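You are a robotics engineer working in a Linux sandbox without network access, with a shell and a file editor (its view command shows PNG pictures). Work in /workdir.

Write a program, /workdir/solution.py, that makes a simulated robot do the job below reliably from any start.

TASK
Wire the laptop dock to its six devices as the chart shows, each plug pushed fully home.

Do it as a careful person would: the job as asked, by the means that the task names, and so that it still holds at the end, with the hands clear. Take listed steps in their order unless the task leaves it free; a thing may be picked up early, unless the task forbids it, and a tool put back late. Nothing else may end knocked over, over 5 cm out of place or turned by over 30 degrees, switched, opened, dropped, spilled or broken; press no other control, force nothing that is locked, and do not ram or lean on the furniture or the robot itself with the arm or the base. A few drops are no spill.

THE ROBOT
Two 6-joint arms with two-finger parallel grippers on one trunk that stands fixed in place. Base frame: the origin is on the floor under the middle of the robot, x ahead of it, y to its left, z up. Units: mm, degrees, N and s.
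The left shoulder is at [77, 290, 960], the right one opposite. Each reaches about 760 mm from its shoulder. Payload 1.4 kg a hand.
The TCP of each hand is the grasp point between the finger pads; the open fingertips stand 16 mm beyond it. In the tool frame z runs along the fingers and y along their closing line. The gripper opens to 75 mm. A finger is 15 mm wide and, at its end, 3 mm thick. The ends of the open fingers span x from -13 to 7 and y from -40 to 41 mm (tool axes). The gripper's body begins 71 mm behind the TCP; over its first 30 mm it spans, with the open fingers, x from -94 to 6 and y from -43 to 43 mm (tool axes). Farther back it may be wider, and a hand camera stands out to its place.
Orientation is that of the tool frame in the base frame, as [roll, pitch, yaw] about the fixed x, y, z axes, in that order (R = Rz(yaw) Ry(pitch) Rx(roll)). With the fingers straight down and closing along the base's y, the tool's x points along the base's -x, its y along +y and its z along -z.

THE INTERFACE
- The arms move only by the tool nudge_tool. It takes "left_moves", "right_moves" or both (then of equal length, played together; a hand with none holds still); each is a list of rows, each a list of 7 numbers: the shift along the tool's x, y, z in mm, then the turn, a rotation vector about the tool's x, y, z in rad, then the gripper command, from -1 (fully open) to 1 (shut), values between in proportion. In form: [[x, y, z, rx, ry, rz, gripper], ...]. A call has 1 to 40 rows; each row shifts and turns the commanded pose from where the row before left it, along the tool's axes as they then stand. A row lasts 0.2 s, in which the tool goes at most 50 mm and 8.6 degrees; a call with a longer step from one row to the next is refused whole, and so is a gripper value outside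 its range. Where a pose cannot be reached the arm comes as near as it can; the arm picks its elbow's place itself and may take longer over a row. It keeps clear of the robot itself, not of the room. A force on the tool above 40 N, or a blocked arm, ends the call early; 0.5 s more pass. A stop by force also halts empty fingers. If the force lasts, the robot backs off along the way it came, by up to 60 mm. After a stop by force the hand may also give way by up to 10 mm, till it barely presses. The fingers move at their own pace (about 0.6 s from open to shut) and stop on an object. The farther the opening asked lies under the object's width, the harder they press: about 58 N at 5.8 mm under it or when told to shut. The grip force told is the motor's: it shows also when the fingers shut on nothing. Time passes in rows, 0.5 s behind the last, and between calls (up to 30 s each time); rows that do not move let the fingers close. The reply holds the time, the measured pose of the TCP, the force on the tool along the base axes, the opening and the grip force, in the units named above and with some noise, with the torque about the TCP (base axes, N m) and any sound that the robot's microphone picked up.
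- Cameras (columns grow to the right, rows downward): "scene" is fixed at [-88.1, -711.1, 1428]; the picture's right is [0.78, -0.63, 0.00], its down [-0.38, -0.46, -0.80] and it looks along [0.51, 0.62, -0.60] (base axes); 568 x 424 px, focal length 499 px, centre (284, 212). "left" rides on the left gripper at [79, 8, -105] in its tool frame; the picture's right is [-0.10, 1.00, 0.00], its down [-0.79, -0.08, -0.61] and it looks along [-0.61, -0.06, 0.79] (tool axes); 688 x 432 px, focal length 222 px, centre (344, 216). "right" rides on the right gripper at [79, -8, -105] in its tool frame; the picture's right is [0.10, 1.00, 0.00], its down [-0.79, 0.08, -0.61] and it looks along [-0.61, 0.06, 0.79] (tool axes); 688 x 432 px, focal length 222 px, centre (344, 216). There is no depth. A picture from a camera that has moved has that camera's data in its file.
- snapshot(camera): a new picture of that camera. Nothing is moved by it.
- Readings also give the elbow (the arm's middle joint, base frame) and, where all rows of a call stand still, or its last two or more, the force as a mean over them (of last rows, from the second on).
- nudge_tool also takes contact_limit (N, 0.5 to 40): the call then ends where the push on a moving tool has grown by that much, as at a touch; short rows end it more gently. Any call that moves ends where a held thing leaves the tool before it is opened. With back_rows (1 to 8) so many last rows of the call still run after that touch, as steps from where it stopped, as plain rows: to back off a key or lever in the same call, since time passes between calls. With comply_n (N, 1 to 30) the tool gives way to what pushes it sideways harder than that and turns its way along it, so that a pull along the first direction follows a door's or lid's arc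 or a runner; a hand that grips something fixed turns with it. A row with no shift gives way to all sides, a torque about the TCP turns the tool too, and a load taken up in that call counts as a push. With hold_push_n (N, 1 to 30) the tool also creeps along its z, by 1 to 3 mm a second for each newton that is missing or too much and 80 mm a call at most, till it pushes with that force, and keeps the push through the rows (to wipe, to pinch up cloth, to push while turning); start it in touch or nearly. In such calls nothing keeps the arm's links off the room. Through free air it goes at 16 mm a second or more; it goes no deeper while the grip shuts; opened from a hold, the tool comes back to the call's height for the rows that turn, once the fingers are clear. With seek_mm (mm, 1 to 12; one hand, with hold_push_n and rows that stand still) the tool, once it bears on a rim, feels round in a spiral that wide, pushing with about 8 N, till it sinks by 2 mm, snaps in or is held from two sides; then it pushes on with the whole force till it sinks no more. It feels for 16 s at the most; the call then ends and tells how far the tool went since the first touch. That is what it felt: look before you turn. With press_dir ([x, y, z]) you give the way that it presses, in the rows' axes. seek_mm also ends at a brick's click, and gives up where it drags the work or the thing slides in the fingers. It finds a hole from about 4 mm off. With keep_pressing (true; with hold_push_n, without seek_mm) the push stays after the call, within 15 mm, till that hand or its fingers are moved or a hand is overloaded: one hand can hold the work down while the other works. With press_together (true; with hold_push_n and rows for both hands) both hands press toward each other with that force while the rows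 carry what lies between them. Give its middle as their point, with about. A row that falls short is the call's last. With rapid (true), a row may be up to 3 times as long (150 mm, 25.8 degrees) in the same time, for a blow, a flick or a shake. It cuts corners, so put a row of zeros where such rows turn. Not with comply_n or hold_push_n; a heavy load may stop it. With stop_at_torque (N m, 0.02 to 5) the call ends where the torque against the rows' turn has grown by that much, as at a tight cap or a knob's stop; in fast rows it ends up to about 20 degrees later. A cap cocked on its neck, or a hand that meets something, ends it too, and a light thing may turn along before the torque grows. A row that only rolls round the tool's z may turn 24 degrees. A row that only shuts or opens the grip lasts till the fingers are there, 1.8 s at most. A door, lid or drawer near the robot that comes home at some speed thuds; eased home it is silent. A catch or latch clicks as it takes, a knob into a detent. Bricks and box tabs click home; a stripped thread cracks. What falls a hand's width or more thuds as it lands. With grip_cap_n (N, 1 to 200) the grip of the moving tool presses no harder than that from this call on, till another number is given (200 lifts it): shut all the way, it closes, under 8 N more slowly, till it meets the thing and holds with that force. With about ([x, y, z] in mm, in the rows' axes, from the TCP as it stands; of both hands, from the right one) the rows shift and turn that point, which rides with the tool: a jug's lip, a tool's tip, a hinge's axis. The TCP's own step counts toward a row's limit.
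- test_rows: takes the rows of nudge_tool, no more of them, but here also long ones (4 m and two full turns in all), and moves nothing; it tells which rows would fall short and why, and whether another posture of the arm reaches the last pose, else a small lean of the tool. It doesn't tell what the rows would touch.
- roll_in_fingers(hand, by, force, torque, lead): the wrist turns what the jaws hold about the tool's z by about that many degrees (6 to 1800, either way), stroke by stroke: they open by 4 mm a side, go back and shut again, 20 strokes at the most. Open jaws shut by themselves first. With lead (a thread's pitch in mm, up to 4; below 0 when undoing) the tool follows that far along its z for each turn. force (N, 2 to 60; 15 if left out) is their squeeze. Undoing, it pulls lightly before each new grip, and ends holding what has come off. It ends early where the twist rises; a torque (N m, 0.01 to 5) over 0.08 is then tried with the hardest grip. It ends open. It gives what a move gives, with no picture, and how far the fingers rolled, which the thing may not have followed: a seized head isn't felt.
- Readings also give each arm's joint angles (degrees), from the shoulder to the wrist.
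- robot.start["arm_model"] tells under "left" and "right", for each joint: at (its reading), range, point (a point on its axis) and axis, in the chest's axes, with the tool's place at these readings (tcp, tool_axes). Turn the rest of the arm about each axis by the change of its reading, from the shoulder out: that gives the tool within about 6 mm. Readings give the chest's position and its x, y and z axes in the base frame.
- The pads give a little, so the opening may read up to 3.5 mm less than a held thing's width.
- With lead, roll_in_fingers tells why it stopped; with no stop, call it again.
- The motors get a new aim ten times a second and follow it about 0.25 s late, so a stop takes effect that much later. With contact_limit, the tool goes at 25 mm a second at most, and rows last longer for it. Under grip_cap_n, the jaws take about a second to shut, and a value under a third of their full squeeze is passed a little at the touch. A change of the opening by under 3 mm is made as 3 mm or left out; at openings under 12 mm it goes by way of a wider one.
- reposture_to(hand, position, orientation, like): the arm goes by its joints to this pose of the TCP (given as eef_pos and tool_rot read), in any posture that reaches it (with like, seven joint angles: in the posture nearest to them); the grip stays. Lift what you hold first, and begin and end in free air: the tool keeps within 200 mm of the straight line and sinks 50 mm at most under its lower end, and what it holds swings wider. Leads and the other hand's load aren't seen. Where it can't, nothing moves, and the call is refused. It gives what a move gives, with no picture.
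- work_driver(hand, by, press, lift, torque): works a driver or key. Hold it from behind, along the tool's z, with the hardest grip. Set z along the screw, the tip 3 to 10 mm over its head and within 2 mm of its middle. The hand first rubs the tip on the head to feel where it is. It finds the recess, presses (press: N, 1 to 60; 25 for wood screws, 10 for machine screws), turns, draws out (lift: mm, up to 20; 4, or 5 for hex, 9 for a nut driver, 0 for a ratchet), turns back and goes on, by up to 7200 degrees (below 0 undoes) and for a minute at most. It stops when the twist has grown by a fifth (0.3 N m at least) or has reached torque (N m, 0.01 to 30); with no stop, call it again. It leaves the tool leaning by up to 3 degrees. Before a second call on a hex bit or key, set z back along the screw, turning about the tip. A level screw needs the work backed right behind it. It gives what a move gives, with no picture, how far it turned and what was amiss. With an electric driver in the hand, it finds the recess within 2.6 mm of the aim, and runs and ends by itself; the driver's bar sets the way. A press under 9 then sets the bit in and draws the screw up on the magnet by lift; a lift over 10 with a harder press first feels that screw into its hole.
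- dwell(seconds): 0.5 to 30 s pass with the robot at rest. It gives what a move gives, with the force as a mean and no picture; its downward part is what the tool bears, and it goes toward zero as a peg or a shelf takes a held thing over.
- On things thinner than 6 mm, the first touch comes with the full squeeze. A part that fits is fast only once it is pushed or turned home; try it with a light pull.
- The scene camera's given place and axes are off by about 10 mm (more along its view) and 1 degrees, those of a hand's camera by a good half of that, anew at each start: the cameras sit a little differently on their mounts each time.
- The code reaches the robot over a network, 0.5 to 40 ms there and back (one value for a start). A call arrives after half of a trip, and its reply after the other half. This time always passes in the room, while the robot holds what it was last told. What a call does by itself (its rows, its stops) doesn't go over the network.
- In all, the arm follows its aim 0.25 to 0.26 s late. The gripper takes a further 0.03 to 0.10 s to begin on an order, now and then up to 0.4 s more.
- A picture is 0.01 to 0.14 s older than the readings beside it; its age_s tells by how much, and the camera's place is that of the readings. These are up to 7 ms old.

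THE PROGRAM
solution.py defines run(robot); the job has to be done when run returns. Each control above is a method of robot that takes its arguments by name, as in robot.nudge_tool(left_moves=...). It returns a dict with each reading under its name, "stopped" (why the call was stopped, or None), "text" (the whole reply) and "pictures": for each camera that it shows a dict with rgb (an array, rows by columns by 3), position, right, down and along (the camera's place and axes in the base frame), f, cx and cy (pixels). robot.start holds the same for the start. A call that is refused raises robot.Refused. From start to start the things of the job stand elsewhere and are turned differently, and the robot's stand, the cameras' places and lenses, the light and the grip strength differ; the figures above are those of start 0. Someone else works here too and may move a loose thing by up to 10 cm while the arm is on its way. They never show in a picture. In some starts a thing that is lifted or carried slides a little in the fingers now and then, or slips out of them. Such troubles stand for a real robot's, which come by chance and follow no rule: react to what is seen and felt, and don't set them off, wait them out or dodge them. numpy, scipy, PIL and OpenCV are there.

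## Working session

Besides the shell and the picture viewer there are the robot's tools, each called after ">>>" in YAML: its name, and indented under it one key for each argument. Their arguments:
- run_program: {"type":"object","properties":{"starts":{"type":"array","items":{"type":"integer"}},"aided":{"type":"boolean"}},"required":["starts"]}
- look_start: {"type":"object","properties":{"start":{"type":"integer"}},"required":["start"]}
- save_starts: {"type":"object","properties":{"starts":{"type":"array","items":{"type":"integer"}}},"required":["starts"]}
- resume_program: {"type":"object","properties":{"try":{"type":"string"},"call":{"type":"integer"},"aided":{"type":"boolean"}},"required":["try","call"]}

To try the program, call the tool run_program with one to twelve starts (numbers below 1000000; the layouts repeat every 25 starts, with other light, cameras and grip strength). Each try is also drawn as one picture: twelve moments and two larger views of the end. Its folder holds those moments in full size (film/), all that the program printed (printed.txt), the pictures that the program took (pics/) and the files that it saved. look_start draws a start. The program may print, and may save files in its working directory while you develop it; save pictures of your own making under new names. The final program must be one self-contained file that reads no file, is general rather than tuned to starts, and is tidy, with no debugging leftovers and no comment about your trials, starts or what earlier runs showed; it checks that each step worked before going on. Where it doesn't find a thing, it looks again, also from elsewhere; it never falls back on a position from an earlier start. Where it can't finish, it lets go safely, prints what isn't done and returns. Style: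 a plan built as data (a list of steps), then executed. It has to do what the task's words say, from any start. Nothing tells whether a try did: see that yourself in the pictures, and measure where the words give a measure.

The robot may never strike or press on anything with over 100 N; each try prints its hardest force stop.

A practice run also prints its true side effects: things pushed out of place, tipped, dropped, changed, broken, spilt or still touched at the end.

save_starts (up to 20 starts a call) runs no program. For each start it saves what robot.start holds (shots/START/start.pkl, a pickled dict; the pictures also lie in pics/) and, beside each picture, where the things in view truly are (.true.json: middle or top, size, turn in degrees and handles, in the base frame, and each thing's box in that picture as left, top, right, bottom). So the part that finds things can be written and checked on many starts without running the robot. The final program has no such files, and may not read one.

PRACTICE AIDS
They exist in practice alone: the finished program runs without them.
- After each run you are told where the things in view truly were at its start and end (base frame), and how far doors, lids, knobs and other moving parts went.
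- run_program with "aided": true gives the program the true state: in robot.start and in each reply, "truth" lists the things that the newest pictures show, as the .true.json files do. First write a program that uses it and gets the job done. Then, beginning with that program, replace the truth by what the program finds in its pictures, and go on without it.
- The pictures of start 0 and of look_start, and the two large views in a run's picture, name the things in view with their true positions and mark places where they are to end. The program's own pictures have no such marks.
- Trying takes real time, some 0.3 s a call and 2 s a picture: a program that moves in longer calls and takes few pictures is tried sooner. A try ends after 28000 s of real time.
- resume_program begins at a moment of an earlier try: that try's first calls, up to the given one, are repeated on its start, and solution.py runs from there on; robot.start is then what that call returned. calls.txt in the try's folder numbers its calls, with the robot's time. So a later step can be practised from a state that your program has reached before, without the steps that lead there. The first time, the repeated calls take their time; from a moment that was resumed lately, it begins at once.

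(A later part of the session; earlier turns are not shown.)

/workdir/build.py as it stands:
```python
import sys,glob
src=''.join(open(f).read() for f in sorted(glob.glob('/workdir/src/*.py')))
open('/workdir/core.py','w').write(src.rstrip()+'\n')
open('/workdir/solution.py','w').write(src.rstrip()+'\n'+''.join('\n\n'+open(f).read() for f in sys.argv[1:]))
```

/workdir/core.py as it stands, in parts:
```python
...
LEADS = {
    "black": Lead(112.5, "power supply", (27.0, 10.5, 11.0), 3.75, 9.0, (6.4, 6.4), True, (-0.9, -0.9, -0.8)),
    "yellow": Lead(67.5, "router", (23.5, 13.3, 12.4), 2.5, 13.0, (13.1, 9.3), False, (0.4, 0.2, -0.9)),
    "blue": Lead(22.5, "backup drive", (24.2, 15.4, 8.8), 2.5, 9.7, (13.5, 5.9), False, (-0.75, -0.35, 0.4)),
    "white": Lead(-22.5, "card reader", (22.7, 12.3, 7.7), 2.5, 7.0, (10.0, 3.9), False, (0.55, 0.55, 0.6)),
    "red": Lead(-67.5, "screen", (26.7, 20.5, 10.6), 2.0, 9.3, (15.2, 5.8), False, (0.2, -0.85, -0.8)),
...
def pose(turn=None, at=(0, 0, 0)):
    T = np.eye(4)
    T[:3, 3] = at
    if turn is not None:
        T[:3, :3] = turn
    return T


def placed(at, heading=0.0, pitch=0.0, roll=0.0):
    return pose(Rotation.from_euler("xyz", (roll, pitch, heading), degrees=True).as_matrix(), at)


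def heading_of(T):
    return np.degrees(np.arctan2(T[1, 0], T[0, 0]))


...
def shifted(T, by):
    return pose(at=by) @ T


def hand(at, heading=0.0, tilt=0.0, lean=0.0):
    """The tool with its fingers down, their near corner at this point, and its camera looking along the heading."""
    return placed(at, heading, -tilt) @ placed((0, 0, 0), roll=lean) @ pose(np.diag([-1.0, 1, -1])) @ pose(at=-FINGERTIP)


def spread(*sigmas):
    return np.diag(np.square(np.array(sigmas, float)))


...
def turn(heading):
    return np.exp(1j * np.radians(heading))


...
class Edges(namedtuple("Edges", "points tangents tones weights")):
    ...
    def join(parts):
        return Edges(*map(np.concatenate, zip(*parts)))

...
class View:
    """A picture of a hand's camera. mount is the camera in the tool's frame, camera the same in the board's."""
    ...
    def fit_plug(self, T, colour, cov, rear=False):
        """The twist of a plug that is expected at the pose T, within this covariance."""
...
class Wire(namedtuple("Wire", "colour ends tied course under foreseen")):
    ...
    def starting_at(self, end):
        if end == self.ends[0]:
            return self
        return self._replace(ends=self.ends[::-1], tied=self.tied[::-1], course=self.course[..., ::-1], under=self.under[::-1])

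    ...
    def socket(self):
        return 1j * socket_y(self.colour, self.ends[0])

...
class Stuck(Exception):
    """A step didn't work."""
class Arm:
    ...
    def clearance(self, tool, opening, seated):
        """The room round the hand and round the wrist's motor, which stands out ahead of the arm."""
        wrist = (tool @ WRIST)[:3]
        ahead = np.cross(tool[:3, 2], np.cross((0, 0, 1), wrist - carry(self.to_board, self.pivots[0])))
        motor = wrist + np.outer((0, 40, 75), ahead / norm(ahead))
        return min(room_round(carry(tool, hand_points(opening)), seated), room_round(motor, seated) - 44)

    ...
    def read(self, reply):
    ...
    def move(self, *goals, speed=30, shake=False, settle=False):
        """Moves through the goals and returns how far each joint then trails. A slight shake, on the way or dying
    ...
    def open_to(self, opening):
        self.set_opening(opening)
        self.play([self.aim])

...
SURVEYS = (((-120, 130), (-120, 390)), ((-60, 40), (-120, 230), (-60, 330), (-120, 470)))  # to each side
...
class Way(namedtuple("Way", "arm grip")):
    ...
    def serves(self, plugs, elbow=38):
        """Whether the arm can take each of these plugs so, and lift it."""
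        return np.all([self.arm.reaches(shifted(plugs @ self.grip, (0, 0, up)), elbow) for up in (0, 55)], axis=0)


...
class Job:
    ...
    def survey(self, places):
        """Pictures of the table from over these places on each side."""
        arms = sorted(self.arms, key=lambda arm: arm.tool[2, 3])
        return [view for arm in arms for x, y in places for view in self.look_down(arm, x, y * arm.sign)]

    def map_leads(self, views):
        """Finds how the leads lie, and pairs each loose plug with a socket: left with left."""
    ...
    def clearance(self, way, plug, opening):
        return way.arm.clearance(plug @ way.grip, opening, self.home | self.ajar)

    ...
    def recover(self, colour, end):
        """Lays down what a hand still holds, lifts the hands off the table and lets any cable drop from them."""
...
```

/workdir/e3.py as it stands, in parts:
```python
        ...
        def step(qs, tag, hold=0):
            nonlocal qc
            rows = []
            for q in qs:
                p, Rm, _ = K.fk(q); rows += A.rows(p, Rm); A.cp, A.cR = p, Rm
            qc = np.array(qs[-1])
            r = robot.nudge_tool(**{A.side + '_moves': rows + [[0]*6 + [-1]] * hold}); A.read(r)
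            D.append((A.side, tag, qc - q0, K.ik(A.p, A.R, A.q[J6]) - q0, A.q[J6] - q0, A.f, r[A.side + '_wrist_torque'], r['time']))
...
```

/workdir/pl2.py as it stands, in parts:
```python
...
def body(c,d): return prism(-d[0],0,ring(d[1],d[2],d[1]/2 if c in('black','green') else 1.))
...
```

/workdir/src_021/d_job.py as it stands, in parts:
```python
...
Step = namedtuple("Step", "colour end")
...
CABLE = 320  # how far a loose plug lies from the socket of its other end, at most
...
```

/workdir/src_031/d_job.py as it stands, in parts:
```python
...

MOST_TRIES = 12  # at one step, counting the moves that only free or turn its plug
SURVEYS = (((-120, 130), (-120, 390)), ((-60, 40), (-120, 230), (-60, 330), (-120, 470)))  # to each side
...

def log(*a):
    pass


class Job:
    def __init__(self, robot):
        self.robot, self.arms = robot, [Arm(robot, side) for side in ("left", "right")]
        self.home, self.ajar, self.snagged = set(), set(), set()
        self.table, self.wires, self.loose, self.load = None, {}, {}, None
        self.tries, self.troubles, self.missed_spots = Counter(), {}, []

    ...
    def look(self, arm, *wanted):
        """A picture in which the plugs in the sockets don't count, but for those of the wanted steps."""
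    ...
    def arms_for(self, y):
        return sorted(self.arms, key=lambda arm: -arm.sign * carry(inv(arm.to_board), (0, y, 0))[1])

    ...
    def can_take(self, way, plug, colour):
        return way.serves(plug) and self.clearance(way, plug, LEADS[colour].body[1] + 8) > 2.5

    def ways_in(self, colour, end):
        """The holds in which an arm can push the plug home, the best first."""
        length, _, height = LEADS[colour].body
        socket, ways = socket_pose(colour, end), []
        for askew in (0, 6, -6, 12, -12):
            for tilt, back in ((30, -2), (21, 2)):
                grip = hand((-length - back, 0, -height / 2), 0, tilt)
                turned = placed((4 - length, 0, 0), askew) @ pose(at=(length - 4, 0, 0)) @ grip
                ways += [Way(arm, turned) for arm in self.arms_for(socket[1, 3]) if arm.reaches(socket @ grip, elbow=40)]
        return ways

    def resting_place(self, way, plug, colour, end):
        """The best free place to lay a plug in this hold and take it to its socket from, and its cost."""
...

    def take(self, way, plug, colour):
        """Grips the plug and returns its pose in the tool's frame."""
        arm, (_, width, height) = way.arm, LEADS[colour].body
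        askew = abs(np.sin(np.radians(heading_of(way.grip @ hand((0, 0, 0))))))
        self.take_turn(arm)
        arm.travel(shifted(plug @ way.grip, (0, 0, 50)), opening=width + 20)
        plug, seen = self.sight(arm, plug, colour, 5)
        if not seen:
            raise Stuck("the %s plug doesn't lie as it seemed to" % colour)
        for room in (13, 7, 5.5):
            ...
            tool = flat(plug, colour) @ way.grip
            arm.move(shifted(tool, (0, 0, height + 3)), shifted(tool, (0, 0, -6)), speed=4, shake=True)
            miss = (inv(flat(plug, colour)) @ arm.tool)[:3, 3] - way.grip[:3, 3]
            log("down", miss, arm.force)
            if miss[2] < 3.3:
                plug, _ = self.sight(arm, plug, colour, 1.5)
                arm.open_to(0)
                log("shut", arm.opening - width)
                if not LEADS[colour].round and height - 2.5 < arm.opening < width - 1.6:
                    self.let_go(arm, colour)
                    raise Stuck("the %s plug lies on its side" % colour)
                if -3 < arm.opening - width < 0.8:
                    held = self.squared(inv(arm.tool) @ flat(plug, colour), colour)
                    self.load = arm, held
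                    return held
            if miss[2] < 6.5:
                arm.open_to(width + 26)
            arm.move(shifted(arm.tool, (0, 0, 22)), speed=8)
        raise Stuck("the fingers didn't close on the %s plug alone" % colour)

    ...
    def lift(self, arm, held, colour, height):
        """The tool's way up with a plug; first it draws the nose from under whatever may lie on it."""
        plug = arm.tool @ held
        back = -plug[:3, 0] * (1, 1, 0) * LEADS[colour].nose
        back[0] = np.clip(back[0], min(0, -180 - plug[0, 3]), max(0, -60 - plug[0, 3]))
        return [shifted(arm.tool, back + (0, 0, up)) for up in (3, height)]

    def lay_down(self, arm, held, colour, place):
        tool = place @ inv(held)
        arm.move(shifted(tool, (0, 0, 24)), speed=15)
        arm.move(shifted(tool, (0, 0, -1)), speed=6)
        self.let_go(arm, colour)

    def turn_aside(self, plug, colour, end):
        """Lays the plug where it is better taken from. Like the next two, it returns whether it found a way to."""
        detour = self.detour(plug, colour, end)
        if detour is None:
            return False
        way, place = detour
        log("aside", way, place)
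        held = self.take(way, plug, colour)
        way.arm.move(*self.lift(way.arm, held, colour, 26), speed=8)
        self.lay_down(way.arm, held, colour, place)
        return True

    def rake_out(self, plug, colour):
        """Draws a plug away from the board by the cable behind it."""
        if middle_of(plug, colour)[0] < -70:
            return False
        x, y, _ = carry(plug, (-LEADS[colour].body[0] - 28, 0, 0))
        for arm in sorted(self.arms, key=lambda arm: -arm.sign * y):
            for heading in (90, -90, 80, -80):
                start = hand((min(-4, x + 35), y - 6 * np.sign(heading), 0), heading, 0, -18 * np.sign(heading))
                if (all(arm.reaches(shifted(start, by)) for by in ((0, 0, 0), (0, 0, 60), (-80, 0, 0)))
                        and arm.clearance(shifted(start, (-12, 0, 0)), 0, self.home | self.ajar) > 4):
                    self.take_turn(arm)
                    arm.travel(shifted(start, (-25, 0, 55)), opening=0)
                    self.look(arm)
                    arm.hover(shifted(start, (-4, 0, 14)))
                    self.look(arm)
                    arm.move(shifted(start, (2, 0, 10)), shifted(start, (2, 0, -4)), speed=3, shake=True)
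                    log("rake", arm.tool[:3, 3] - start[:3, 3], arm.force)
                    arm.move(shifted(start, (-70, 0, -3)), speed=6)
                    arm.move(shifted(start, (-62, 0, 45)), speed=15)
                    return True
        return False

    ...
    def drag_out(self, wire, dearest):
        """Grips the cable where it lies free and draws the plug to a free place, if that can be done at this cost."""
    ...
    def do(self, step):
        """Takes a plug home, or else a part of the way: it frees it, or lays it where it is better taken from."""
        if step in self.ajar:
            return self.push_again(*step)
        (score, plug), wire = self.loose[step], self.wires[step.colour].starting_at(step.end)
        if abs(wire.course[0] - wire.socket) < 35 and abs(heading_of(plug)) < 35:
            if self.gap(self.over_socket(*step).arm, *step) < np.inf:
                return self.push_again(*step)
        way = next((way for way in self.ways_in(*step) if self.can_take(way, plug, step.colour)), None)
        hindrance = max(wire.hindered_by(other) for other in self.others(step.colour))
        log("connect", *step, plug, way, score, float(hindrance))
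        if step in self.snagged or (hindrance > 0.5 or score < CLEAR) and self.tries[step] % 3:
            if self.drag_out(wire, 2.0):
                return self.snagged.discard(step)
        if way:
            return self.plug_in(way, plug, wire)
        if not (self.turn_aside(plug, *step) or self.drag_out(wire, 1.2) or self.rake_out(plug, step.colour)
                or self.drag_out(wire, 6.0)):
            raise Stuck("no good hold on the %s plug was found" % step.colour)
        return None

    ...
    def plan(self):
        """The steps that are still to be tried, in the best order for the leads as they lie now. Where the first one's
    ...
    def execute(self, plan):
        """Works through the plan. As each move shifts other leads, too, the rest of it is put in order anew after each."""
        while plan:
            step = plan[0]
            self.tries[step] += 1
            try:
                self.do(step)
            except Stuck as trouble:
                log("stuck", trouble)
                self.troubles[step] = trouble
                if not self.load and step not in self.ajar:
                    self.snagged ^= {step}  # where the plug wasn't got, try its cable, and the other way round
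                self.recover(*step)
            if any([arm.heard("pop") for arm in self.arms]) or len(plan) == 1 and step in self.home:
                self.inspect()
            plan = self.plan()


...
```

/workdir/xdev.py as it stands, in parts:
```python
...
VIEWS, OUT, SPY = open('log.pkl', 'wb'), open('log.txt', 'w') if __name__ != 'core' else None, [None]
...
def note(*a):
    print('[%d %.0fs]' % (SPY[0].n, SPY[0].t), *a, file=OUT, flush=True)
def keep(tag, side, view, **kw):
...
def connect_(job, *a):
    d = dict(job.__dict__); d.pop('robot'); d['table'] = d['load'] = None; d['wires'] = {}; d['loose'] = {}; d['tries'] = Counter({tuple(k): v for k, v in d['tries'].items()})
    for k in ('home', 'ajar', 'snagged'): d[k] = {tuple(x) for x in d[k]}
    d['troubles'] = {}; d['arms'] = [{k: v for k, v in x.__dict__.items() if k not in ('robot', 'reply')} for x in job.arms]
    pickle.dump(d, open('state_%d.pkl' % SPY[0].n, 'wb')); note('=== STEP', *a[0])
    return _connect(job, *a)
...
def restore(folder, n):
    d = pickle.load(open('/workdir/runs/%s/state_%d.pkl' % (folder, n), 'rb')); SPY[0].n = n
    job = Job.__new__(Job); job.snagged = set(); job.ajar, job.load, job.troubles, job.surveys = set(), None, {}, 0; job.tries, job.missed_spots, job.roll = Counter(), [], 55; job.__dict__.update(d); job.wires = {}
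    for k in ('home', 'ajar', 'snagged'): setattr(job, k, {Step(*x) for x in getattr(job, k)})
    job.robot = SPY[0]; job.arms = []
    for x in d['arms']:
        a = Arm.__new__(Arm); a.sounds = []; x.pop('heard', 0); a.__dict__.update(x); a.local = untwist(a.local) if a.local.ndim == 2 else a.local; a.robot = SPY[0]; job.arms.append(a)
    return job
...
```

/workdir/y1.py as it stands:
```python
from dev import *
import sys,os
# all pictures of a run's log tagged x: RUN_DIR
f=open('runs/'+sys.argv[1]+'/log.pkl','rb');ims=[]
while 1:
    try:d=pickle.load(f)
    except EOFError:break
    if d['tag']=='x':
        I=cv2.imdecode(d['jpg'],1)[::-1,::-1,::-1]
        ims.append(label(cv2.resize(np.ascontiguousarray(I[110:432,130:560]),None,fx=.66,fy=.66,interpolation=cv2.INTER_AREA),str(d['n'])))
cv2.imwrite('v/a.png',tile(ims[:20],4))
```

View /workdir/v/a.png

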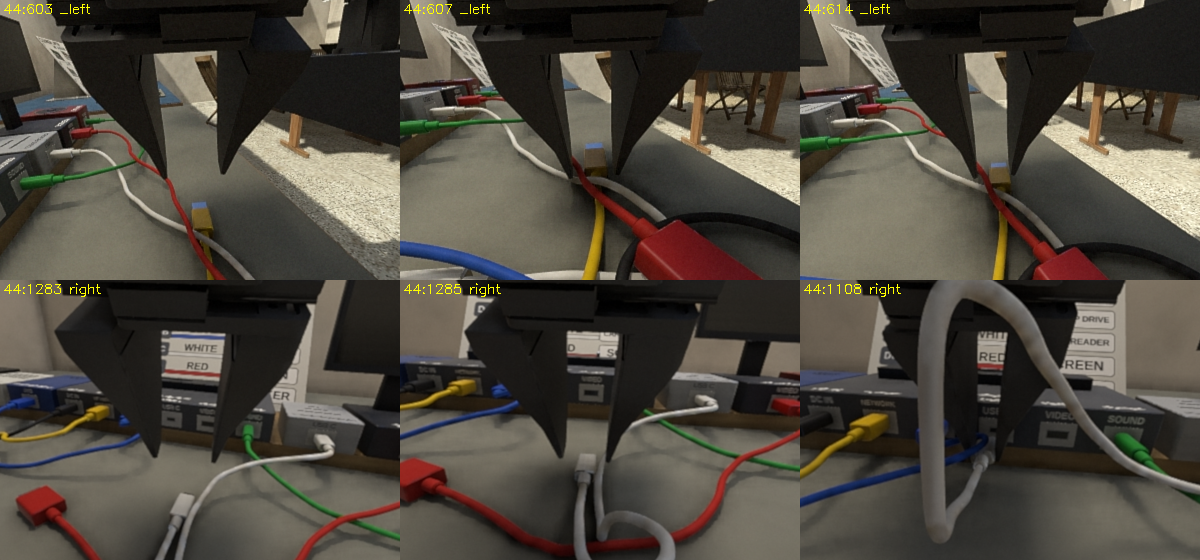

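```bash
cd /workdir && python3 - <<'E'
p='/workdir/src/d_job.py';s=open(p).read()
def rep(a,b):
    global s
    assert s.count(a)==1,a
    s=s.replace(a,b)
rep("MOST_TRIES = 12 ","MOST_TRIES = 20 ")
rep("self.home, self.ajar, self.snagged = set(), set(), set()","self.home, self.ajar, self.snagged, self.on_edge = set(), set(), set(), set()")
rep('''def log(*a):''','''def grips_on(colour):
    """The tool in a plug's frame: steep with its camera behind the plug, steep with it ahead, and slanting."""
    length, _, height = LEADS[colour].body
    return [hand((x, 0, -height / 2), heading, tilt)
            for x, heading, tilt in ((-length / 2 - 6.5, 0, 5), (6.5 - length / 2, 180, 5), (2 - length, 0, 30))]


class OnEdge(Stuck):
    """A plug lies on its side, so it wouldn't fit its socket."""


def log(*a):''')
rep('''        length, _, height = LEADS[colour].body
        grips = [hand((-length / 2 - 6.5 * np.cos(np.radians(h)), 0, -height / 2), h, 5) for h in (0, 180)]
        grips.append(hand((2 - length, 0, -height / 2), 0, 30))
        ways = [Way(arm, grip) for grip in grips for arm in self.arms]
''','''        ways = [Way(arm, grip) for grip in grips_on(colour) for arm in self.arms]
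''')
rep('''    def take(self, way, plug, colour):
        """Grips the plug and returns its pose in the tool's frame."""''','''    def take(self, way, plug, colour, any_side=False):
        """Grips the plug and returns its pose in the tool's frame."""''')
rep('''                if not LEADS[colour].round and height - 2.5 < arm.opening < width - 1.6:
                    self.let_go(arm, colour)
                    raise Stuck("the %s plug lies on its side" % colour)
                if -3 < arm.opening - width < 0.8:
''','''                on_edge = not LEADS[colour].round and height - 2.5 < arm.opening < min(width - 1.6, height + 0.35)
                if on_edge and not any_side:
                    self.let_go(arm, colour)
                    raise OnEdge("the %s plug lies on its side" % colour)
                if on_edge or -3 < arm.opening - width < 0.35:
''')
rep('''        """Lays the plug where it is better taken from. Like the next two, it returns whether it found a way to."""''','''        """Lays the plug where it is better taken from. Like the moves that follow, it returns whether it found a way to."""''')
rep('''    def rake_out(self''','''    def straighten(self, plug, wire):
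        """Draws a lead with one end home gently taut and lays its plug down again. That eases the kinks which keep
        the plug on its side."""
        colour, length = wire.colour, LEADS[wire.colour].body[0]
        anchor = wire.course[-1] - length - 12
        side = np.sign(np.ptp(0) + np.diff(np.unwrap(np.angle(np.diff(wire.course)))).sum())  # to which it unbends
        for bearing, heading in side * np.array([(112, 112), (106, 106), (112, 90), (106, 90), (112, 70), (106, 70)]):
            tails = anchor + np.arange(CABLE - 52, CABLE + 1, 13) * turn(bearing)
            stops = [placed((tail.real, tail.imag, 30), heading) @ pose(at=(length, 0, 0)) for tail in tails]
            for way in (Way(arm, grip) for grip in grips_on(colour)[::-1] for arm in self.arms_for(tails[0].imag)):
                swing = np.diff([heading_of(T @ way.grip @ hand((0, 0, 0))) for T in (plug, stops[0])])[0]
                if (abs(swing - heading + heading_of(plug)) < 90 and self.can_take(way, plug, colour)
                        and all(self.can_take(way, stop, colour) for stop in stops[::4])):
                    log("straighten", way, stops[0])
                    arm, held = way.arm, self.take(way, plug, colour, any_side=True)
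                    arm.move(*self.lift(arm, held, colour, 30), speed=8)
                    for stop in stops:
                        arm.move(stop @ inv(held), speed=15, settle=True)
                        log("taut", (stop - arm.tool @ held)[:3, 3], arm.opening)
                        if (stop - arm.tool @ held)[1, 3] * side > 4:
                            break
                    self.lay_down(arm, held, colour, self.resting_place(way, arm.tool @ held, colour, wire.ends[0])[0])
                    return True
        return False

    def rake_out(self''')
s=s.replace("np.ptp(0) + ","")
rep('''        if step in self.snagged or (hindrance''','''        if step in self.on_edge and step not in self.snagged:
            if wire.tied[1] and self.straighten(plug, wire) or self.drag_out(wire, 6.0):
                return self.on_edge.discard(step)
        if step in self.snagged or (hindrance''')
rep('''            except Stuck as trouble:
                log("stuck", trouble)
                self.troubles[step] = trouble
                if not self.load and step not in self.ajar:
''','''            except Stuck as trouble:
                log("stuck", trouble)
                self.troubles[step] = trouble
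                if isinstance(trouble, OnEdge):
                    self.on_edge.add(step)
                elif not self.load and step not in self.ajar:
''')
open(p,'w').write(s)
p='/workdir/xdev.py';s=open(p).read()
s=s.replace("for k in ('home', 'ajar', 'snagged')","for k in ('home', 'ajar', 'snagged', 'on_edge')").replace("job.snagged = set();","job.snagged = set(); job.on_edge = set();")
open(p,'w').write(s)
E
cat > e21.py <<'E'
CASES = {25: ('031_start25', 658, Step('blue', 'backup drive')), 47: ('031_start47', 604, Step('yellow', 'dock')), 3: ('026_start3', 858, Step('yellow', 'dock')), 44: ('031_start44', 1225, Step('white', 'dock'))}
def state(job, arm, colour, tag):
    v = job.look(arm); keep('x', arm.side, v)
    T = SPY[0].__dict__.get('truth'); T = [t for t in (T.get('things') if isinstance(T, dict) else T) or [] if t['name'] == colour + ' plug' and t['centre'][2] < 765]
    note('STATE', tag, [(t['centre'], t['foot_top_z'], t['yaw'], t['tilt']) for t in T])
def experiment(robot):
    case = min(CASES.values(), key=lambda c: abs(float([l.split()[1] for l in open('/workdir/runs/%s/calls.txt' % c[0]) if l.split()[0] == str(c[1])][0]) - robot.start['time']))
    job = restore(*case[:2]); step = case[2]; job.tries.clear(); job.snagged.clear(); job.on_edge.add(step)
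    for arm in job.arms: arm.read(robot.start)
    lg = job.let_go
    def let_go(arm, colour):
        lg(arm, colour); state(job, arm, colour, 'let go')
    job.let_go = let_go
    missing = job.missing; job.missing = lambda: [s for s in missing() if s == step]
    globals()['MOST_TRIES'] = 5; job.inspect = lambda: None
    job.execute(job.plan())
E
python3 build.py xdev.py e21.py && python3 -c "import core"
```

```text
(no output)
```

>>> resume_program:
  try: "031_start25"
  call: 658
  aided: true

```text
start 25: the program crashed; ended at 937 s after 14 calls; force stops 0; side effects: none; picture: runs/033_start25/film.png
truly, at the start (base frame, mm): black lead middle [385.0, 78.0, 743.0]; black plug middle [402.0, 264.0, 745.0], turned -5.0 degrees; black plug middle [367.0, -107.0, 745.0], turned 175.0 degrees; yellow lead middle [457.0, -241.0, 744.0]; yellow plug middle [511.0, -61.0, 746.0], turned -17.0 degrees; yellow plug middle [403.0, -422.0, 746.0], turned 164.0 degrees; blue lead middle [471.0, 129.0, 743.0]; blue plug middle [477.0, 316.0, 744.0], turned -2.0 degrees; blue plug middle [464.0, -58.0, 744.0], turned 178.0 degrees; white lead middle [498.0, -359.0, 743.0]; white plug middle [528.0, -175.0, 744.0], turned -9.0 degrees; white plug middle [469.0, -544.0, 744.0], turned 171.0 degrees; red lead middle [464.0, 212.0, 747.0]; red plug middle [499.0, 394.0, 745.0], turned -9.0 degrees; red plug middle [440.0, 27.0, 745.0], turned 171.0 degrees; green lead middle [436.0, -305.0, 743.0]
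truly, at the end (base frame, mm): black lead middle [467.0, 155.0, 760.0]; black plug middle [546.0, 275.0, 771.0], turned -89.0 degrees; black plug middle [546.0, 32.0, 771.0], turned -90.0 degrees; yellow lead middle [458.0, 89.0, 754.0]; yellow plug middle [549.0, 192.0, 771.0], turned -90.0 degrees; yellow plug middle [549.0, -13.0, 771.0], turned -90.0 degrees; blue lead middle [412.0, -72.0, 761.0]; blue plug middle [382.0, 4.0, 748.0], turned 145.0 degrees; blue plug middle [546.0, -58.0, 772.0], turned -89.0 degrees; white lead middle [491.0, -228.0, 753.0]; white plug middle [546.0, -102.0, 772.0], turned -91.0 degrees; white plug middle [469.0, -408.0, 744.0], turned 167.0 degrees; red lead middle [444.0, -221.0, 755.0]; red plug middle [441.0, -45.0, 746.0], turned -2.0 degrees; red plug middle [545.0, -349.0, 771.0], turned -94.0 degrees; green lead middle [458.0, -298.0, 748.0]
Traceback (most recent call last):
  File "solution.py", line 1701, in run
    try: (globals().get('experiment') or _run)(SPY[0])
         ~~~~~~~~~~~~~~~~~~~~~~~~~~~~~~~~~~~~~^^^^^^^^
  File "solution.py", line 1722, in experiment
    job.execute(job.plan())
    ~~~~~~~~~~~^^^^^^^^^^^^
  File "solution.py", line 1608, in execute
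    self.do(step)
    ~~~~~~~^^^^^^
  File "solution.py", line 1687, in connect_
    pickle.dump(d, open('state_%d.pkl' % SPY[0].n, 'wb')); note('=== STEP', *a[0])
    ~~~~~~~~~~~^^^^^^^^^^^^^^^^^^^^^^^^^^^^^^^^^^^^^^^^^^
AttributeError: Can't get local object 'experiment.<locals>.let_go'
```

```bash
cd /workdir; grep -v "hover\|sight\|survey\|plan\|offer" runs/033_start25/log.txt | cut -c1-170; python3 y1.py 033_start25
```

```text
[672 936s] Traceback (most recent call last):
  File "solution.py", line 1701, in run
    try: (globals().get('experiment') or _run)(SPY[0])
         ~~~~~~~~~~~~~~~~~~~~~~~~~~~~~~~~~~~~~^^^^^^^^
  File "solution.py", line 1722, in experiment
    ~~~~~~~~~~~^^^^^^^^^^^^
  File "solution.py", line 1608, in execute
    self.do(step)
    ~~~~~~~^^^^^^
  File "solution.py", line 1687, in connect_
    pickle.dump(d, open('state_%d.pkl' % SPY[0].n, 'wb')); note('=== STEP', *a[0])
    ~~~~~~~~~~~^^^^^^^^^^^^^^^^^^^^^^^^^^^^^^^^^^^^^^^^^^
AttributeError: Can't get local object 'experiment.<locals>.let_go'

[672 936s] endTraceback (most recent call last):
  File "/workdir/y1.py", line 11, in <module>
    cv2.imwrite('v/a.png',tile(ims[:20],4))
                          ~~~~^^^^^^^^^^^^
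  File "/workdir/dev.py", line 40, in tile
    return np.vstack([np.hstack(ims[i:i+n]) for i in range(0,len(ims),n)])
           ~~~~~~~~~^^^^^^^^^^^^^^^^^^^^^^^^^^^^^^^^^^^^^^^^^^^^^^^^^^^^^^
    return _nx.concatenate(arrs, 0, dtype=dtype, casting=casting)
           ~~~~~~~~~~~~~~~^^^^^^^^^^^^^^^^^^^^^^^^^^^^^^^^^^^^^^^
ValueError: need at least one array to concatenate
```

```bash
cd /workdir && python3 - <<'E'
s=open('e21.py').read()
a=s.index("    lg = job.let_go")
s=s[:a]+'''    lg = Job.let_go
    def let_go(job, arm, colour):
        lg(job, arm, colour); state(job, arm, colour, 'let go')
    Job.let_go = let_go
    missing = Job.missing; Job.missing = lambda job: [s for s in missing(job) if s == step]
    globals()['MOST_TRIES'] = 5; Job.inspect = lambda job: None
    job.execute(job.plan())
'''
open('e21.py','w').write(s)
E
python3 build.py xdev.py e21.py
```

```text
(no output)
```

>>> resume_program:
  try: "031_start25"
  call: 658
  aided: true

```text
start 25: the program ran to its end; ended at 1121 s after 148 calls; force stops 0; side effects: none; picture: runs/034_start25/film.png
truly, at the start (base frame, mm): black lead middle [385.0, 78.0, 743.0]; black plug middle [402.0, 264.0, 745.0], turned -5.0 degrees; black plug middle [367.0, -107.0, 745.0], turned 175.0 degrees; yellow lead middle [457.0, -241.0, 744.0]; yellow plug middle [511.0, -61.0, 746.0], turned -17.0 degrees; yellow plug middle [403.0, -422.0, 746.0], turned 164.0 degrees; blue lead middle [471.0, 129.0, 743.0]; blue plug middle [477.0, 316.0, 744.0], turned -2.0 degrees; blue plug middle [464.0, -58.0, 744.0], turned 178.0 degrees; white lead middle [498.0, -359.0, 743.0]; white plug middle [528.0, -175.0, 744.0], turned -9.0 degrees; white plug middle [469.0, -544.0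, 744.0], turned 171.0 degrees; red lead middle [464.0, 212.0, 747.0]; red plug middle [499.0, 394.0, 745.0], turned -9.0 degrees; red plug middle [440.0, 27.0, 745.0], turned 171.0 degrees; green lead middle [436.0, -305.0, 743.0]
truly, at the end (base frame, mm): black lead middle [467.0, 155.0, 760.0]; black plug middle [546.0, 275.0, 771.0], turned -89.0 degrees; black plug middle [546.0, 32.0, 771.0], turned -90.0 degrees; yellow lead middle [458.0, 90.0, 753.0]; yellow plug middle [549.0, 192.0, 771.0], turned -90.0 degrees; yellow plug middle [549.0, -13.0, 771.0], turned -90.0 degrees; blue lead middle [438.0, 49.0, 756.0]; blue plug middle [417.0, 190.0, 748.0], turned -56.0 degrees; blue plug middle [546.0, -57.0, 771.0], turned -93.0 degrees; white lead middle [491.0, -228.0, 753.0]; white plug middle [546.0, -102.0, 772.0], turned -91.0 degrees; white plug middle [469.0, -408.0, 744.0], turned 167.0 degrees; red lead middle [478.0, -205.0, 759.0]; red plug middle [482.0, -19.0, 745.0], turned 1.0 degrees; red plug middle [545.0, -349.0, 771.0], turned -94.0 degrees; green lead middle [458.0, -298.0, 748.0]
```

```bash
cd /workdir; grep -v "hover\|sight\|survey\|plan\|offer" runs/034_start25/log.txt | cut -c1-170; python3 y1.py 034_start25
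```

```text
[672 936s] === STEP blue backup drive
[672 936s] connect blue backup drive (-163.4 89.8 4.4 | r0.0 p0.0 y39.0) left (-22.2 0.0 -4.4 | r0.0 p-30.0 y0.0) 0.98 0.00
[672 936s] straighten left (-5.6 0.0 -4.4 | r0.0 p-5.0 y180.0) (-155.3 316.6 30.0 | r0.0 p0.0 y112.0)
[678 949s] down [-0.7 -2.7  2.6] [-0.1 -0.1  3.1]
[680 950s] shut -7.20
[682 957s] taut [-0.   2.1  1.9] 8.20
[683 960s] taut [1.2 2.  1.3] 8.20
[684 962s] taut [-0.   3.4  1.1] 8.20
[685 964s] taut [-4.2  5.9  1.1] 7.90
[690 970s] STATE let go [([417.0, 185.0, 748.0], [740.0, 756.0], -38.0, 90)]
[704 987s] === STEP blue backup drive
[704 987s] connect blue backup drive (-127.5 273.0 4.4 | r0.0 p0.0 y45.7) left (-22.2 0.0 -4.4 | r0.0 p-30.0 y0.0) 0.82 0.62
[704 987s] drag (-162.0 233.4 0.0 | r0.0 p0.0 y52.3) [-35.5 -18.4   0. ] 0.42
[712 1001s] cable 0.00 [ 3.7 -1.   1.5] 1.70
[716 1005s] STATE let go [([374.0, 174.0, 748.0], [740.0, 757.0], -20.0, 90)]
[730 1020s] === STEP blue backup drive
[730 1020s] connect blue backup drive (-175.1 264.9 4.4 | r0.0 p0.0 y68.0) left (-22.2 0.0 -4.4 | r0.0 p-30.0 y0.0) 1.02 0.00
[738 1033s] down [-0.4 -1.2  1.4] [-1.  -1.8  5. ]
[740 1035s] shut -7.20
[743 1037s] STATE let go [([371.0, 177.0, 748.0], [740.0, 756.0], -32.0, 90)]
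[743 1037s] stuck the blue plug lies on its side
[758 1054s] === STEP blue backup drive
[758 1054s] connect blue backup drive (-184.2 268.9 4.4 | r0.0 p0.0 y80.0) left (-26.2 0.6 -4.4 | r-0.0 p-21.0 y-6.0) 0.99 0.00
[758 1054s] straighten left (-5.6 0.0 -4.4 | r0.0 p-5.0 y180.0) (-155.3 316.6 30.0 | r0.0 p0.0 y112.0)
[766 1068s] down [-0.1 -1.1  1.6] [-0.2 -1.   6.4]
[768 1069s] shut -7.20
[770 1074s] taut [ 1.8 -0.6  1. ] 7.90
[771 1076s] taut [1.6 0.4 2.5] 7.90
[772 1079s] taut [1.3 1.3 2.6] 7.90
[773 1081s] taut [-1.7  4.8  1.1] 7.90
[778 1087s] STATE let go [([417.0, 190.0, 748.0], [740.0, 756.0], -56.0, 90)]
[792 1104s] === STEP blue backup drive
[792 1104s] connect blue backup drive (-128.4 281.8 4.4 | r0.0 p0.0 y56.0) left (-22.2 0.0 -4.4 | r0.0 p-30.0 y0.0) 0.78 0.22
[800 1117s] down [-1.1  0.3  0.7] [-1.1  0.4  4.1]
[802 1118s] shut -7.20
[805 1120s] STATE let go [([417.0, 190.0, 748.0], [740.0, 756.0], -56.0, 90)]
[805 1120s] stuck the blue plug lies on its side
[806 1121s] end
```

```bash
cd /workdir && cat > e22.py <<'E'
CASES = {25: ('031_start25', 658, Step('blue', 'backup drive')), 47: ('031_start47', 604, Step('yellow', 'dock')), 3: ('026_start3', 858, Step('yellow', 'dock')), 44: ('031_start44', 1225, Step('white', 'dock'))}
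def state(job, arm, colour, tag):
    v = job.look(arm); keep('x', arm.side, v)
    T = SPY[0].__dict__.get('truth'); T = [t for t in (T.get('things') if isinstance(T, dict) else T) or [] if t['name'] == colour + ' plug' and t['centre'][2] < 765]
    note('STATE', tag, [(t['centre'], t['foot_top_z'], t['yaw'], t['tilt']) for t in T])
def experiment(robot):
    case = min(CASES.values(), key=lambda c: abs(float([l.split()[1] for l in open('/workdir/runs/%s/calls.txt' % c[0]) if l.split()[0] == str(c[1])][0]) - robot.start['time']))
    job = restore(*case[:2]); step = case[2]; colour = step.colour; length, width, height = LEADS[colour].body
    for arm in job.arms: arm.read(robot.start)
    for roll in (58, -58):
        job.map_leads(job.survey(SURVEYS[0])); plug = job.loose[step][1]
        rolled = shifted(plug, (0, 0, 14 - plug[2, 3])) @ placed((0, 0, 0), roll=roll)
        ways = [Way(arm, g) for g in grips_on(colour)[::-1] for arm in job.arms]
        way = next(w for w in ways if job.can_take(w, plug, colour) and w.serves(rolled) and job.clearance(w, rolled, 25) > 10); arm = way.arm
        log('way', way)
        held = job.take(way, plug, colour, any_side=True)
        if arm.opening > width - 1.6: note('FLAT'); job.let_go(arm, colour); break
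        arm.move(shifted(arm.tool, (0, 0, 12)), rolled @ way.grip, speed=8, settle=True)
        state(job, arm, colour, 'rolled')
        arm.open_to(width + 10)
        state(job, arm, colour, 'open')
        arm.move(arm.tool @ pose(at=(0, 0, -35)), speed=8)
        state(job, arm, colour, 'back')
        arm.move(shifted(plug @ way.grip, (0, 0, 70)), speed=12); job.load = None
        state(job, arm, colour, 'after')
E
python3 build.py xdev.py e22.py
```

```text
(no output)
```

>>> resume_program:
  try: "031_start25"
  call: 658
  aided: true

```text
start 25: the program crashed; ended at 995 s after 59 calls; force stops 0; side effects: rig blue lead a is still touched; picture: runs/035_start25/film.png
truly, at the start (base frame, mm): black lead middle [385.0, 78.0, 743.0]; black plug middle [402.0, 264.0, 745.0], turned -5.0 degrees; black plug middle [367.0, -107.0, 745.0], turned 175.0 degrees; yellow lead middle [457.0, -241.0, 744.0]; yellow plug middle [511.0, -61.0, 746.0], turned -17.0 degrees; yellow plug middle [403.0, -422.0, 746.0], turned 164.0 degrees; blue lead middle [471.0, 129.0, 743.0]; blue plug middle [477.0, 316.0, 744.0], turned -2.0 degrees; blue plug middle [464.0, -58.0, 744.0], turned 178.0 degrees; white lead middle [498.0, -359.0, 743.0]; white plug middle [528.0, -175.0, 744.0], turned -9.0 degrees; white plug middle [469.0, -544.0, 744.0], turned 171.0 degrees; red lead middle [464.0, 212.0, 747.0]; red plug middle [499.0, 394.0, 745.0], turned -9.0 degrees; red plug middle [440.0, 27.0, 745.0], turned 171.0 degrees; green lead middle [436.0, -305.0, 743.0]
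truly, at the end (base frame, mm): black lead middle [467.0, 155.0, 760.0]; black plug middle [546.0, 275.0, 771.0], turned -89.0 degrees; black plug middle [546.0, 32.0, 771.0], turned -90.0 degrees; yellow lead middle [458.0, 89.0, 754.0]; yellow plug middle [549.0, 192.0, 771.0], turned -90.0 degrees; yellow plug middle [549.0, -13.0, 771.0], turned -90.0 degrees; blue lead middle [409.0, -69.0, 761.0]; blue plug middle [350.0, 22.0, 751.0], turned -17.0 degrees; blue plug middle [546.0, -58.0, 772.0], turned -89.0 degrees; white lead middle [491.0, -228.0, 753.0]; white plug middle [546.0, -102.0, 772.0], turned -91.0 degrees; white plug middle [469.0, -408.0, 744.0], turned 167.0 degrees; red lead middle [445.0, -221.0, 755.0]; red plug middle [441.0, -45.0, 746.0], turned -2.0 degrees; red plug middle [545.0, -349.0, 771.0], turned -94.0 degrees; green lead middle [458.0, -298.0, 748.0]
Traceback (most recent call last):
  File "solution.py", line 1701, in run
    try: (globals().get('experiment') or _run)(SPY[0])
         ~~~~~~~~~~~~~~~~~~~~~~~~~~~~~~~~~~~~~^^^^^^^^
  File "solution.py", line 1724, in experiment
    arm.move(shifted(arm.tool, (0, 0, 12)), rolled @ way.grip, speed=8, settle=True)
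    ~~~~~~~~^^^^^^^^^^^^^^^^^^^^^^^^^^^^^^^^^^^^^^^^^^^^^^^^^^^^^^^^^^^^^^^^^^^^^^^^
  File "solution.py", line 918, in move
    raise Stuck(stopped)
<run_path>.Stuck: the right arm doesn't get there
```

```bash
cd /workdir; grep -v "hover\|sight\|survey\|plan\|offer" runs/035_start25/log.txt | cut -c1-170; python3 y1.py 035_start25
```

```text
[672 936s] way right (-22.2 0.0 -4.4 | r0.0 p-30.0 y0.0)
[680 950s] down [-1.1 -0.1  1.4] [-0.8 -2.5  5.8]
[682 951s] shut -7.20
[684 955s] STATE rolled [([378.0, -2.0, 754.0], [745.0, 762.0], 129.0, 91)]
[686 956s] STATE open [([359.0, 31.0, 749.0], [740.0, 758.0], 160.0, 90)]
[688 958s] STATE back [([359.0, 31.0, 749.0], [740.0, 758.0], 162.0, 90)]
[690 961s] STATE after [([358.0, 32.0, 749.0], [740.0, 757.0], 162.0, 90)]
[704 977s] way right (-22.2 0.0 -4.4 | r0.0 p-30.0 y0.0)
[712 990s] down [ 0.9 -0.4  1.4] [-2.2 -2.5  5.6]
[714 990s] shut -7.20
[715 993s]    ! ["right hand out of reach, approached as far as the arm can: row 12 (row 12: the arm would meet the robot's body; short by 4.0 mm and 3.0 degrees)"]
[717 996s] Traceback (most recent call last):
  File "solution.py", line 1701, in run
    try: (globals().get('experiment') or _run)(SPY[0])
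         ~~~~~~~~~~~~~~~~~~~~~~~~~~~~~~~~~~~~~^^^^^^^^
  File "solution.py", line 1724, in experiment
    arm.move(shifted(arm.tool, (0, 0, 12)), rolled @ way.grip, speed=8, settle=True)
    ~~~~~~~~^^^^^^^^^^^^^^^^^^^^^^^^^^^^^^^^^^^^^^^^^^^^^^^^^^^^^^^^^^^^^^^^^^^^^^^^
  File "solution.py", line 918, in move
    raise Stuck(stopped)
<run_path>.Stuck: the right arm doesn't get there

[717 996s] end
```

View /workdir/v/a.png

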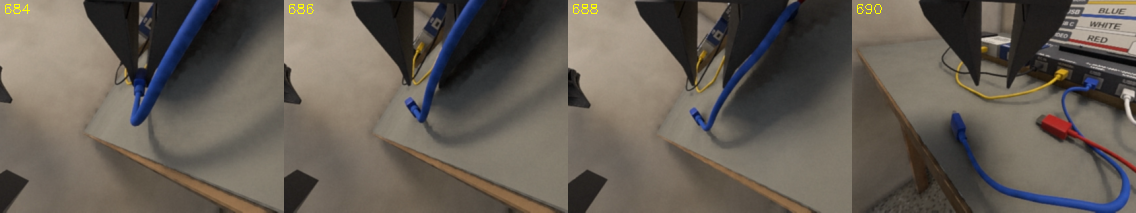

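```bash
cd /workdir && python3 - <<'E'
s=open('e22.py').read()
a=s.index("    for roll in (58, -58):")
s=s[:a]+'''    for roll in ROLLS:
      try:
        job.map_leads(job.survey(SURVEYS[0])); plug = job.loose[step][1]; wire = job.wires[colour].starting_at(step.end)
        anchor = wire.course[-1] - length - 12
        side = np.sign(np.diff(np.unwrap(np.angle(np.diff(wire.course)))).sum())
        found = None
        for bearing, heading in side * np.array([(110, 110), (105, 105), (110, 95), (105, 90)]):
            tails = anchor + np.arange(CABLE - 39, CABLE + 1, 13) * turn(bearing)
            stops = [placed((tail.real, tail.imag, 30), heading) @ pose(at=(length, 0, 0)) for tail in tails]
            for way in (Way(arm, grip) for grip in grips_on(colour)[::-1] for arm in job.arms_for(tails[0].imag)):
                swing = np.diff([heading_of(T @ way.grip @ hand((0, 0, 0))) for T in (plug, stops[0])])[0]
                rolled = shifted(stops[-1], (0, 0, -17)) @ placed((0, 0, 0), roll=roll)
                if abs(swing - heading + heading_of(plug)) < 90 and all(job.can_take(way, T, colour) for T in (plug, stops[0], stops[-1], rolled)):
                    found = found or (way, stops)
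        if not found: note('NO WAY', roll); continue
        way, stops = found; arm = way.arm
        log('way', way, stops[0], roll)
        held = job.take(way, plug, colour, any_side=True)
        if arm.opening > width - 1.6: note('FLAT'); job.let_go(arm, colour); break
        arm.move(*job.lift(arm, held, colour, 30), speed=8)
        for stop in stops:
            arm.move(stop @ inv(held), speed=15, settle=True)
            log("taut", (stop - arm.tool @ held)[:3, 3], arm.opening)
            if (stop - arm.tool @ held)[1, 3] * side > 4: break
        rolled = stop @ placed((0, 0, 0), roll=roll)
        arm.move(rolled @ inv(held), speed=8, settle=True)
        state(job, arm, colour, 'rolled')
        arm.move(shifted(rolled, (0, 0, -21 + abs(roll) / 14)) @ pose(at=(-14, 0, 0)) @ inv(held), speed=6)
        state(job, arm, colour, 'down')
        arm.open_to(width + 10)
        state(job, arm, colour, 'open')
        arm.move(arm.tool @ pose(at=(0, 0, -35)), shifted(stop @ way.grip, (0, 0, 50)), speed=12); job.load = None
        state(job, arm, colour, 'after')
      except Stuck as e:
        note('stuck', e); job.recover(*step)
ROLLS = (0, 45, -45)
'''
open('e23.py','w').write(s)
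E
python3 build.py xdev.py e23.py
```

```text
(no output)
```

>>> resume_program:
  try: "031_start25"
  call: 658
  aided: true

```text
start 25: the program ran to its end; ended at 1036 s after 90 calls; force stops 0; side effects: none; picture: runs/036_start25/film.png
truly, at the start (base frame, mm): black lead middle [385.0, 78.0, 743.0]; black plug middle [402.0, 264.0, 745.0], turned -5.0 degrees; black plug middle [367.0, -107.0, 745.0], turned 175.0 degrees; yellow lead middle [457.0, -241.0, 744.0]; yellow plug middle [511.0, -61.0, 746.0], turned -17.0 degrees; yellow plug middle [403.0, -422.0, 746.0], turned 164.0 degrees; blue lead middle [471.0, 129.0, 743.0]; blue plug middle [477.0, 316.0, 744.0], turned -2.0 degrees; blue plug middle [464.0, -58.0, 744.0], turned 178.0 degrees; white lead middle [498.0, -359.0, 743.0]; white plug middle [528.0, -175.0, 744.0], turned -9.0 degrees; white plug middle [469.0, -544.0, 744.0], turned 171.0 degrees; red lead middle [464.0, 212.0, 747.0]; red plug middle [499.0, 394.0, 745.0], turned -9.0 degrees; red plug middle [440.0, 27.0, 745.0], turned 171.0 degrees; green lead middle [436.0, -305.0, 743.0]
truly, at the end (base frame, mm): black lead middle [467.0, 155.0, 760.0]; black plug middle [546.0, 275.0, 771.0], turned -89.0 degrees; black plug middle [546.0, 32.0, 771.0], turned -90.0 degrees; yellow lead middle [458.0, 91.0, 754.0]; yellow plug middle [549.0, 192.0, 771.0], turned -90.0 degrees; yellow plug middle [549.0, -13.0, 771.0], turned -91.0 degrees; blue lead middle [460.0, 78.0, 753.0]; blue plug middle [409.0, 256.0, 747.0], turned 15.0 degrees; blue plug middle [546.0, -57.0, 771.0], turned -93.0 degrees; white lead middle [491.0, -228.0, 753.0]; white plug middle [546.0, -102.0, 772.0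], turned -91.0 degrees; white plug middle [469.0, -408.0, 744.0], turned 167.0 degrees; red lead middle [475.0, -207.0, 758.0]; red plug middle [489.0, -24.0, 745.0], turned -4.0 degrees; red plug middle [545.0, -349.0, 771.0], turned -94.0 degrees; green lead middle [458.0, -298.0, 748.0]
```

```bash
cd /workdir; grep -v "hover\|sight\|survey\|plan\|offer\|\] down" runs/036_start25/log.txt | cut -c1-170; python3 y1.py 036_start25
```

```text
[672 936s] way left (-5.6 0.0 -4.4 | r0.0 p-5.0 y180.0) (-149.4 332.8 30.0 | r0.0 p0.0 y110.0) 0
[680 950s] shut -7.20
[682 957s] taut [0.2 2.  2.4] 8.20
[683 960s] taut [-0.5  3.   2. ] 8.20
[684 962s] taut [-3.9  5.4  1.2] 7.90
[686 964s] STATE rolled []
[688 966s] STATE down [([404.0, 265.0, 753.0], [745.0, 762.0], -46.0, 88)]
[690 966s] STATE open [([406.0, 256.0, 748.0], [740.0, 756.0], 14.0, 90)]
[692 968s] STATE after [([404.0, 255.0, 747.0], [740.0, 754.0], 14.0, 90)]
[706 984s] NO WAY 45
[720 1001s] way left (-5.6 0.0 -4.4 | r0.0 p-5.0 y180.0) (-149.4 332.8 30.0 | r0.0 p0.0 y110.0) -45
[728 1013s] shut 1.20
[737 1024s] shut 0.90
[744 1032s] shut 0.90
[746 1034s] stuck the fingers didn't close on the blue plug alone
[748 1036s] end
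```

View /workdir/v/a.png

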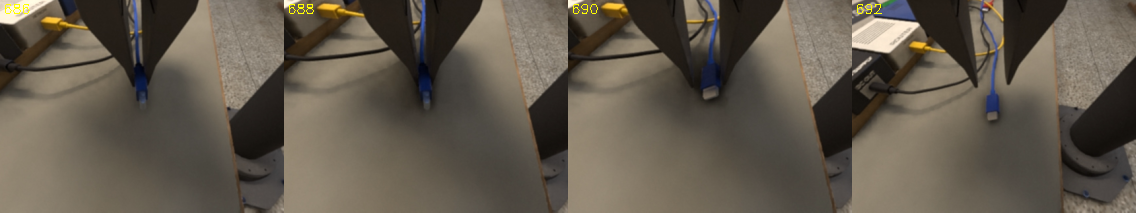

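```bash
cd /workdir && cat s15.py | head -20; cat > y2.py <<'E'
from core import *
import pickle,sys
def load(run):
    f=open('runs/%s/log.pkl'%run,'rb')
    while 1:
        try:d=pickle.load(f)
        except EOFError:return
        yield d
def view_of(d):
    v=View(dict(rgb=cv2.imdecode(d['jpg'],1),f=d['f'],cx=d['centre'][0]+.5,cy=d['centre'][1]+.5),d['mount'],d['opening']);v.image=cv2.imdecode(d['jpg'],1).astype(np.float32);v.camera=d['camera'];return v
def rolled(plug,colour,roll):
    _,w,h=LEADS[colour].body;a=np.radians(roll)
    return placed((*plug[:2,3],(w*abs(np.sin(a))+h*np.cos(a))/2),heading_of(plug),0,roll)
R=(-60,-40,-25,-12,0,12,25,40,60,90)
if __name__=='__main__':
  print(R)
  for run,a,b in (('036_start25',672,750),('031_start44',971,1000),('031_start44',1092,1102),('031_start44',1183,1236),('031_start47',604,613),('031_start45',0,330)):
    for d in load(run):
        if d['tag']=='sight' and a<=d['n']<=b and not LEADS[d['colour']].round and d['tool'][2,3]<48:
            v=view_of(d);c=d['colour']
            F=[v.fit_plug(inv(v.camera)@rolled(d['P'],c,r),c,spread(2,2,1,3,3,3)) for r in R]
            print(run[-2:],d['n'],c[:3],'z%2.0f'%d['tool'][2,3],' '.join('%2.0f'%(100*f.share) for f in F),'->',R[np.argmax([f.share for f in F])])
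E
python3 y2.py
```

```text
from dev import *
from core import *
def load(folder,n):
    d=pickle.load(open('/workdir/runs/%s/state_%d.pkl'%(folder,n),'rb'));job=Job.__new__(Job);job.__dict__.update(d);job.arms=[]
    for x in d['arms']:
        a=Arm.__new__(Arm);a.__dict__.update(x);job.arms.append(a)
    return job
if __name__=='__main__':
    J=load('017_start2',418);A=J.arms[0];print(A.limits.T)
    P=placed((-67.4,343.4,4.4),77.5);g=hand((-22.2,0,-4.4),0,30);S=socket_pose('blue','backup drive')
    raised=shifted(P,(0,0,50))@pose(at=(-10,0,0))
    for T in (P,raised,shifted(S,(-65,0,25))): print(A.posture(T@g),A.solve(T@g,A.posture(T@g)))
    A.q=A.solve(P@g,A.posture(P@g));print(np.array(A.route([raised@g,shifted(S,(-65,0,25))@g],22)))
    J=load('017_start2',541)
    for c,e in (('blue','dock'),('white','dock'),('yellow','dock')):
        w=J.ways_in(c,e)[0];T=shifted(socket_pose(c,e)@w.grip,(-5,0,45));print(w.arm.side,w.arm.posture(T),w.arm.solve(T,w.arm.posture(T)))
(-60, -40, -25, -12, 0, 12, 25, 40, 60, 90)
25 677 blu z31 46 40 50 51 35 46 41 41 31 81 -> 90
25 679 blu z19 52 49 41 48 45 47 44 40 32 77 -> 90
25 725 blu z32 35 65 66 67 58 75 75 69 43 44 -> 12
25 727 blu z18 29 60 57 68 61 70 69 63 26 53 -> 12
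25 734 blu z31 40 62 70 67 62 73 78 68 38 44 -> 25
25 736 blu z18 29 41 64 56 54 66 66 60 36 33 -> 25
25 741 blu z32 45 62 69 70 62 77 81 75 38 33 -> 25
25 743 blu z18 36 60 68 68 65 69 71 68 46 34 -> 25
44 978 whi z30 43 54 83 83 81 79 78 81 79 50 -> -25
44 980 whi z17 27 27 33 10 10 15 12 28 29 45 -> 90
44 985 whi z32 56 55 72 72 54 62 71 74 54 56 -> 40
44 987 whi z17  6 38 48 49 47 53 47 40 53 46 -> 12
44 994 whi z29 45 53 57 57 51 54 67 57 59 46 -> 25
44 996 whi z17 28 32 40 39 30 33 38 38 38 65 -> 90
44 1099 whi z31 44 60 67 74 69 68 69 72 52 45 -> -12
44 1101 whi z17 34 39 38 40 39 34 40 40 40 51 -> 90
44 1190 whi z30 44 40 60 53 53 52 52 50 32 39 -> -25
44 1192 whi z17 16 14 35 12  9 12 17 35 54 13 -> 60
44 1232 whi z30 38 48 22 28 25 31 29 29 38 31 -> -40
44 1234 whi z16 44 30 28 33 37 33 31 33 39 44 -> 90
47 609 yel z36 74 38 55 54 77 71 64 47 44 83 -> 90
47 611 yel z17 75 35 32 63 70 77 57 40 41 80 -> 90
45 37 blu z33 40 70 84 93 90 94 78 74 58 29 -> 12
45 39 blu z17 49 64 78 78 85 78 69 66 51 58 -> 0
45 72 yel z36 70 43 49 87 91 86 70 43 51 66 -> 0
45 74 yel z18 62 51 70 81 91 79 70 43 51 93 -> 90
45 112 red z33 66 69 46 88 97 83 58 64 50 40 -> 0
45 114 red z18 63 71 65 79 91 90 69 69 37 42 -> 0
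45 141 red z33 37 58 64 87 99 72 51 59 52 65 -> 0
45 143 red z18 38 60 69 84 96 73 52 64 54 64 -> 0
45 313 yel z35 48 41 57 79 83 71 66 39 57 59 -> 0
45 315 yel z18 46 34 42 67 83 71 49 44 54 86 -> 90
```

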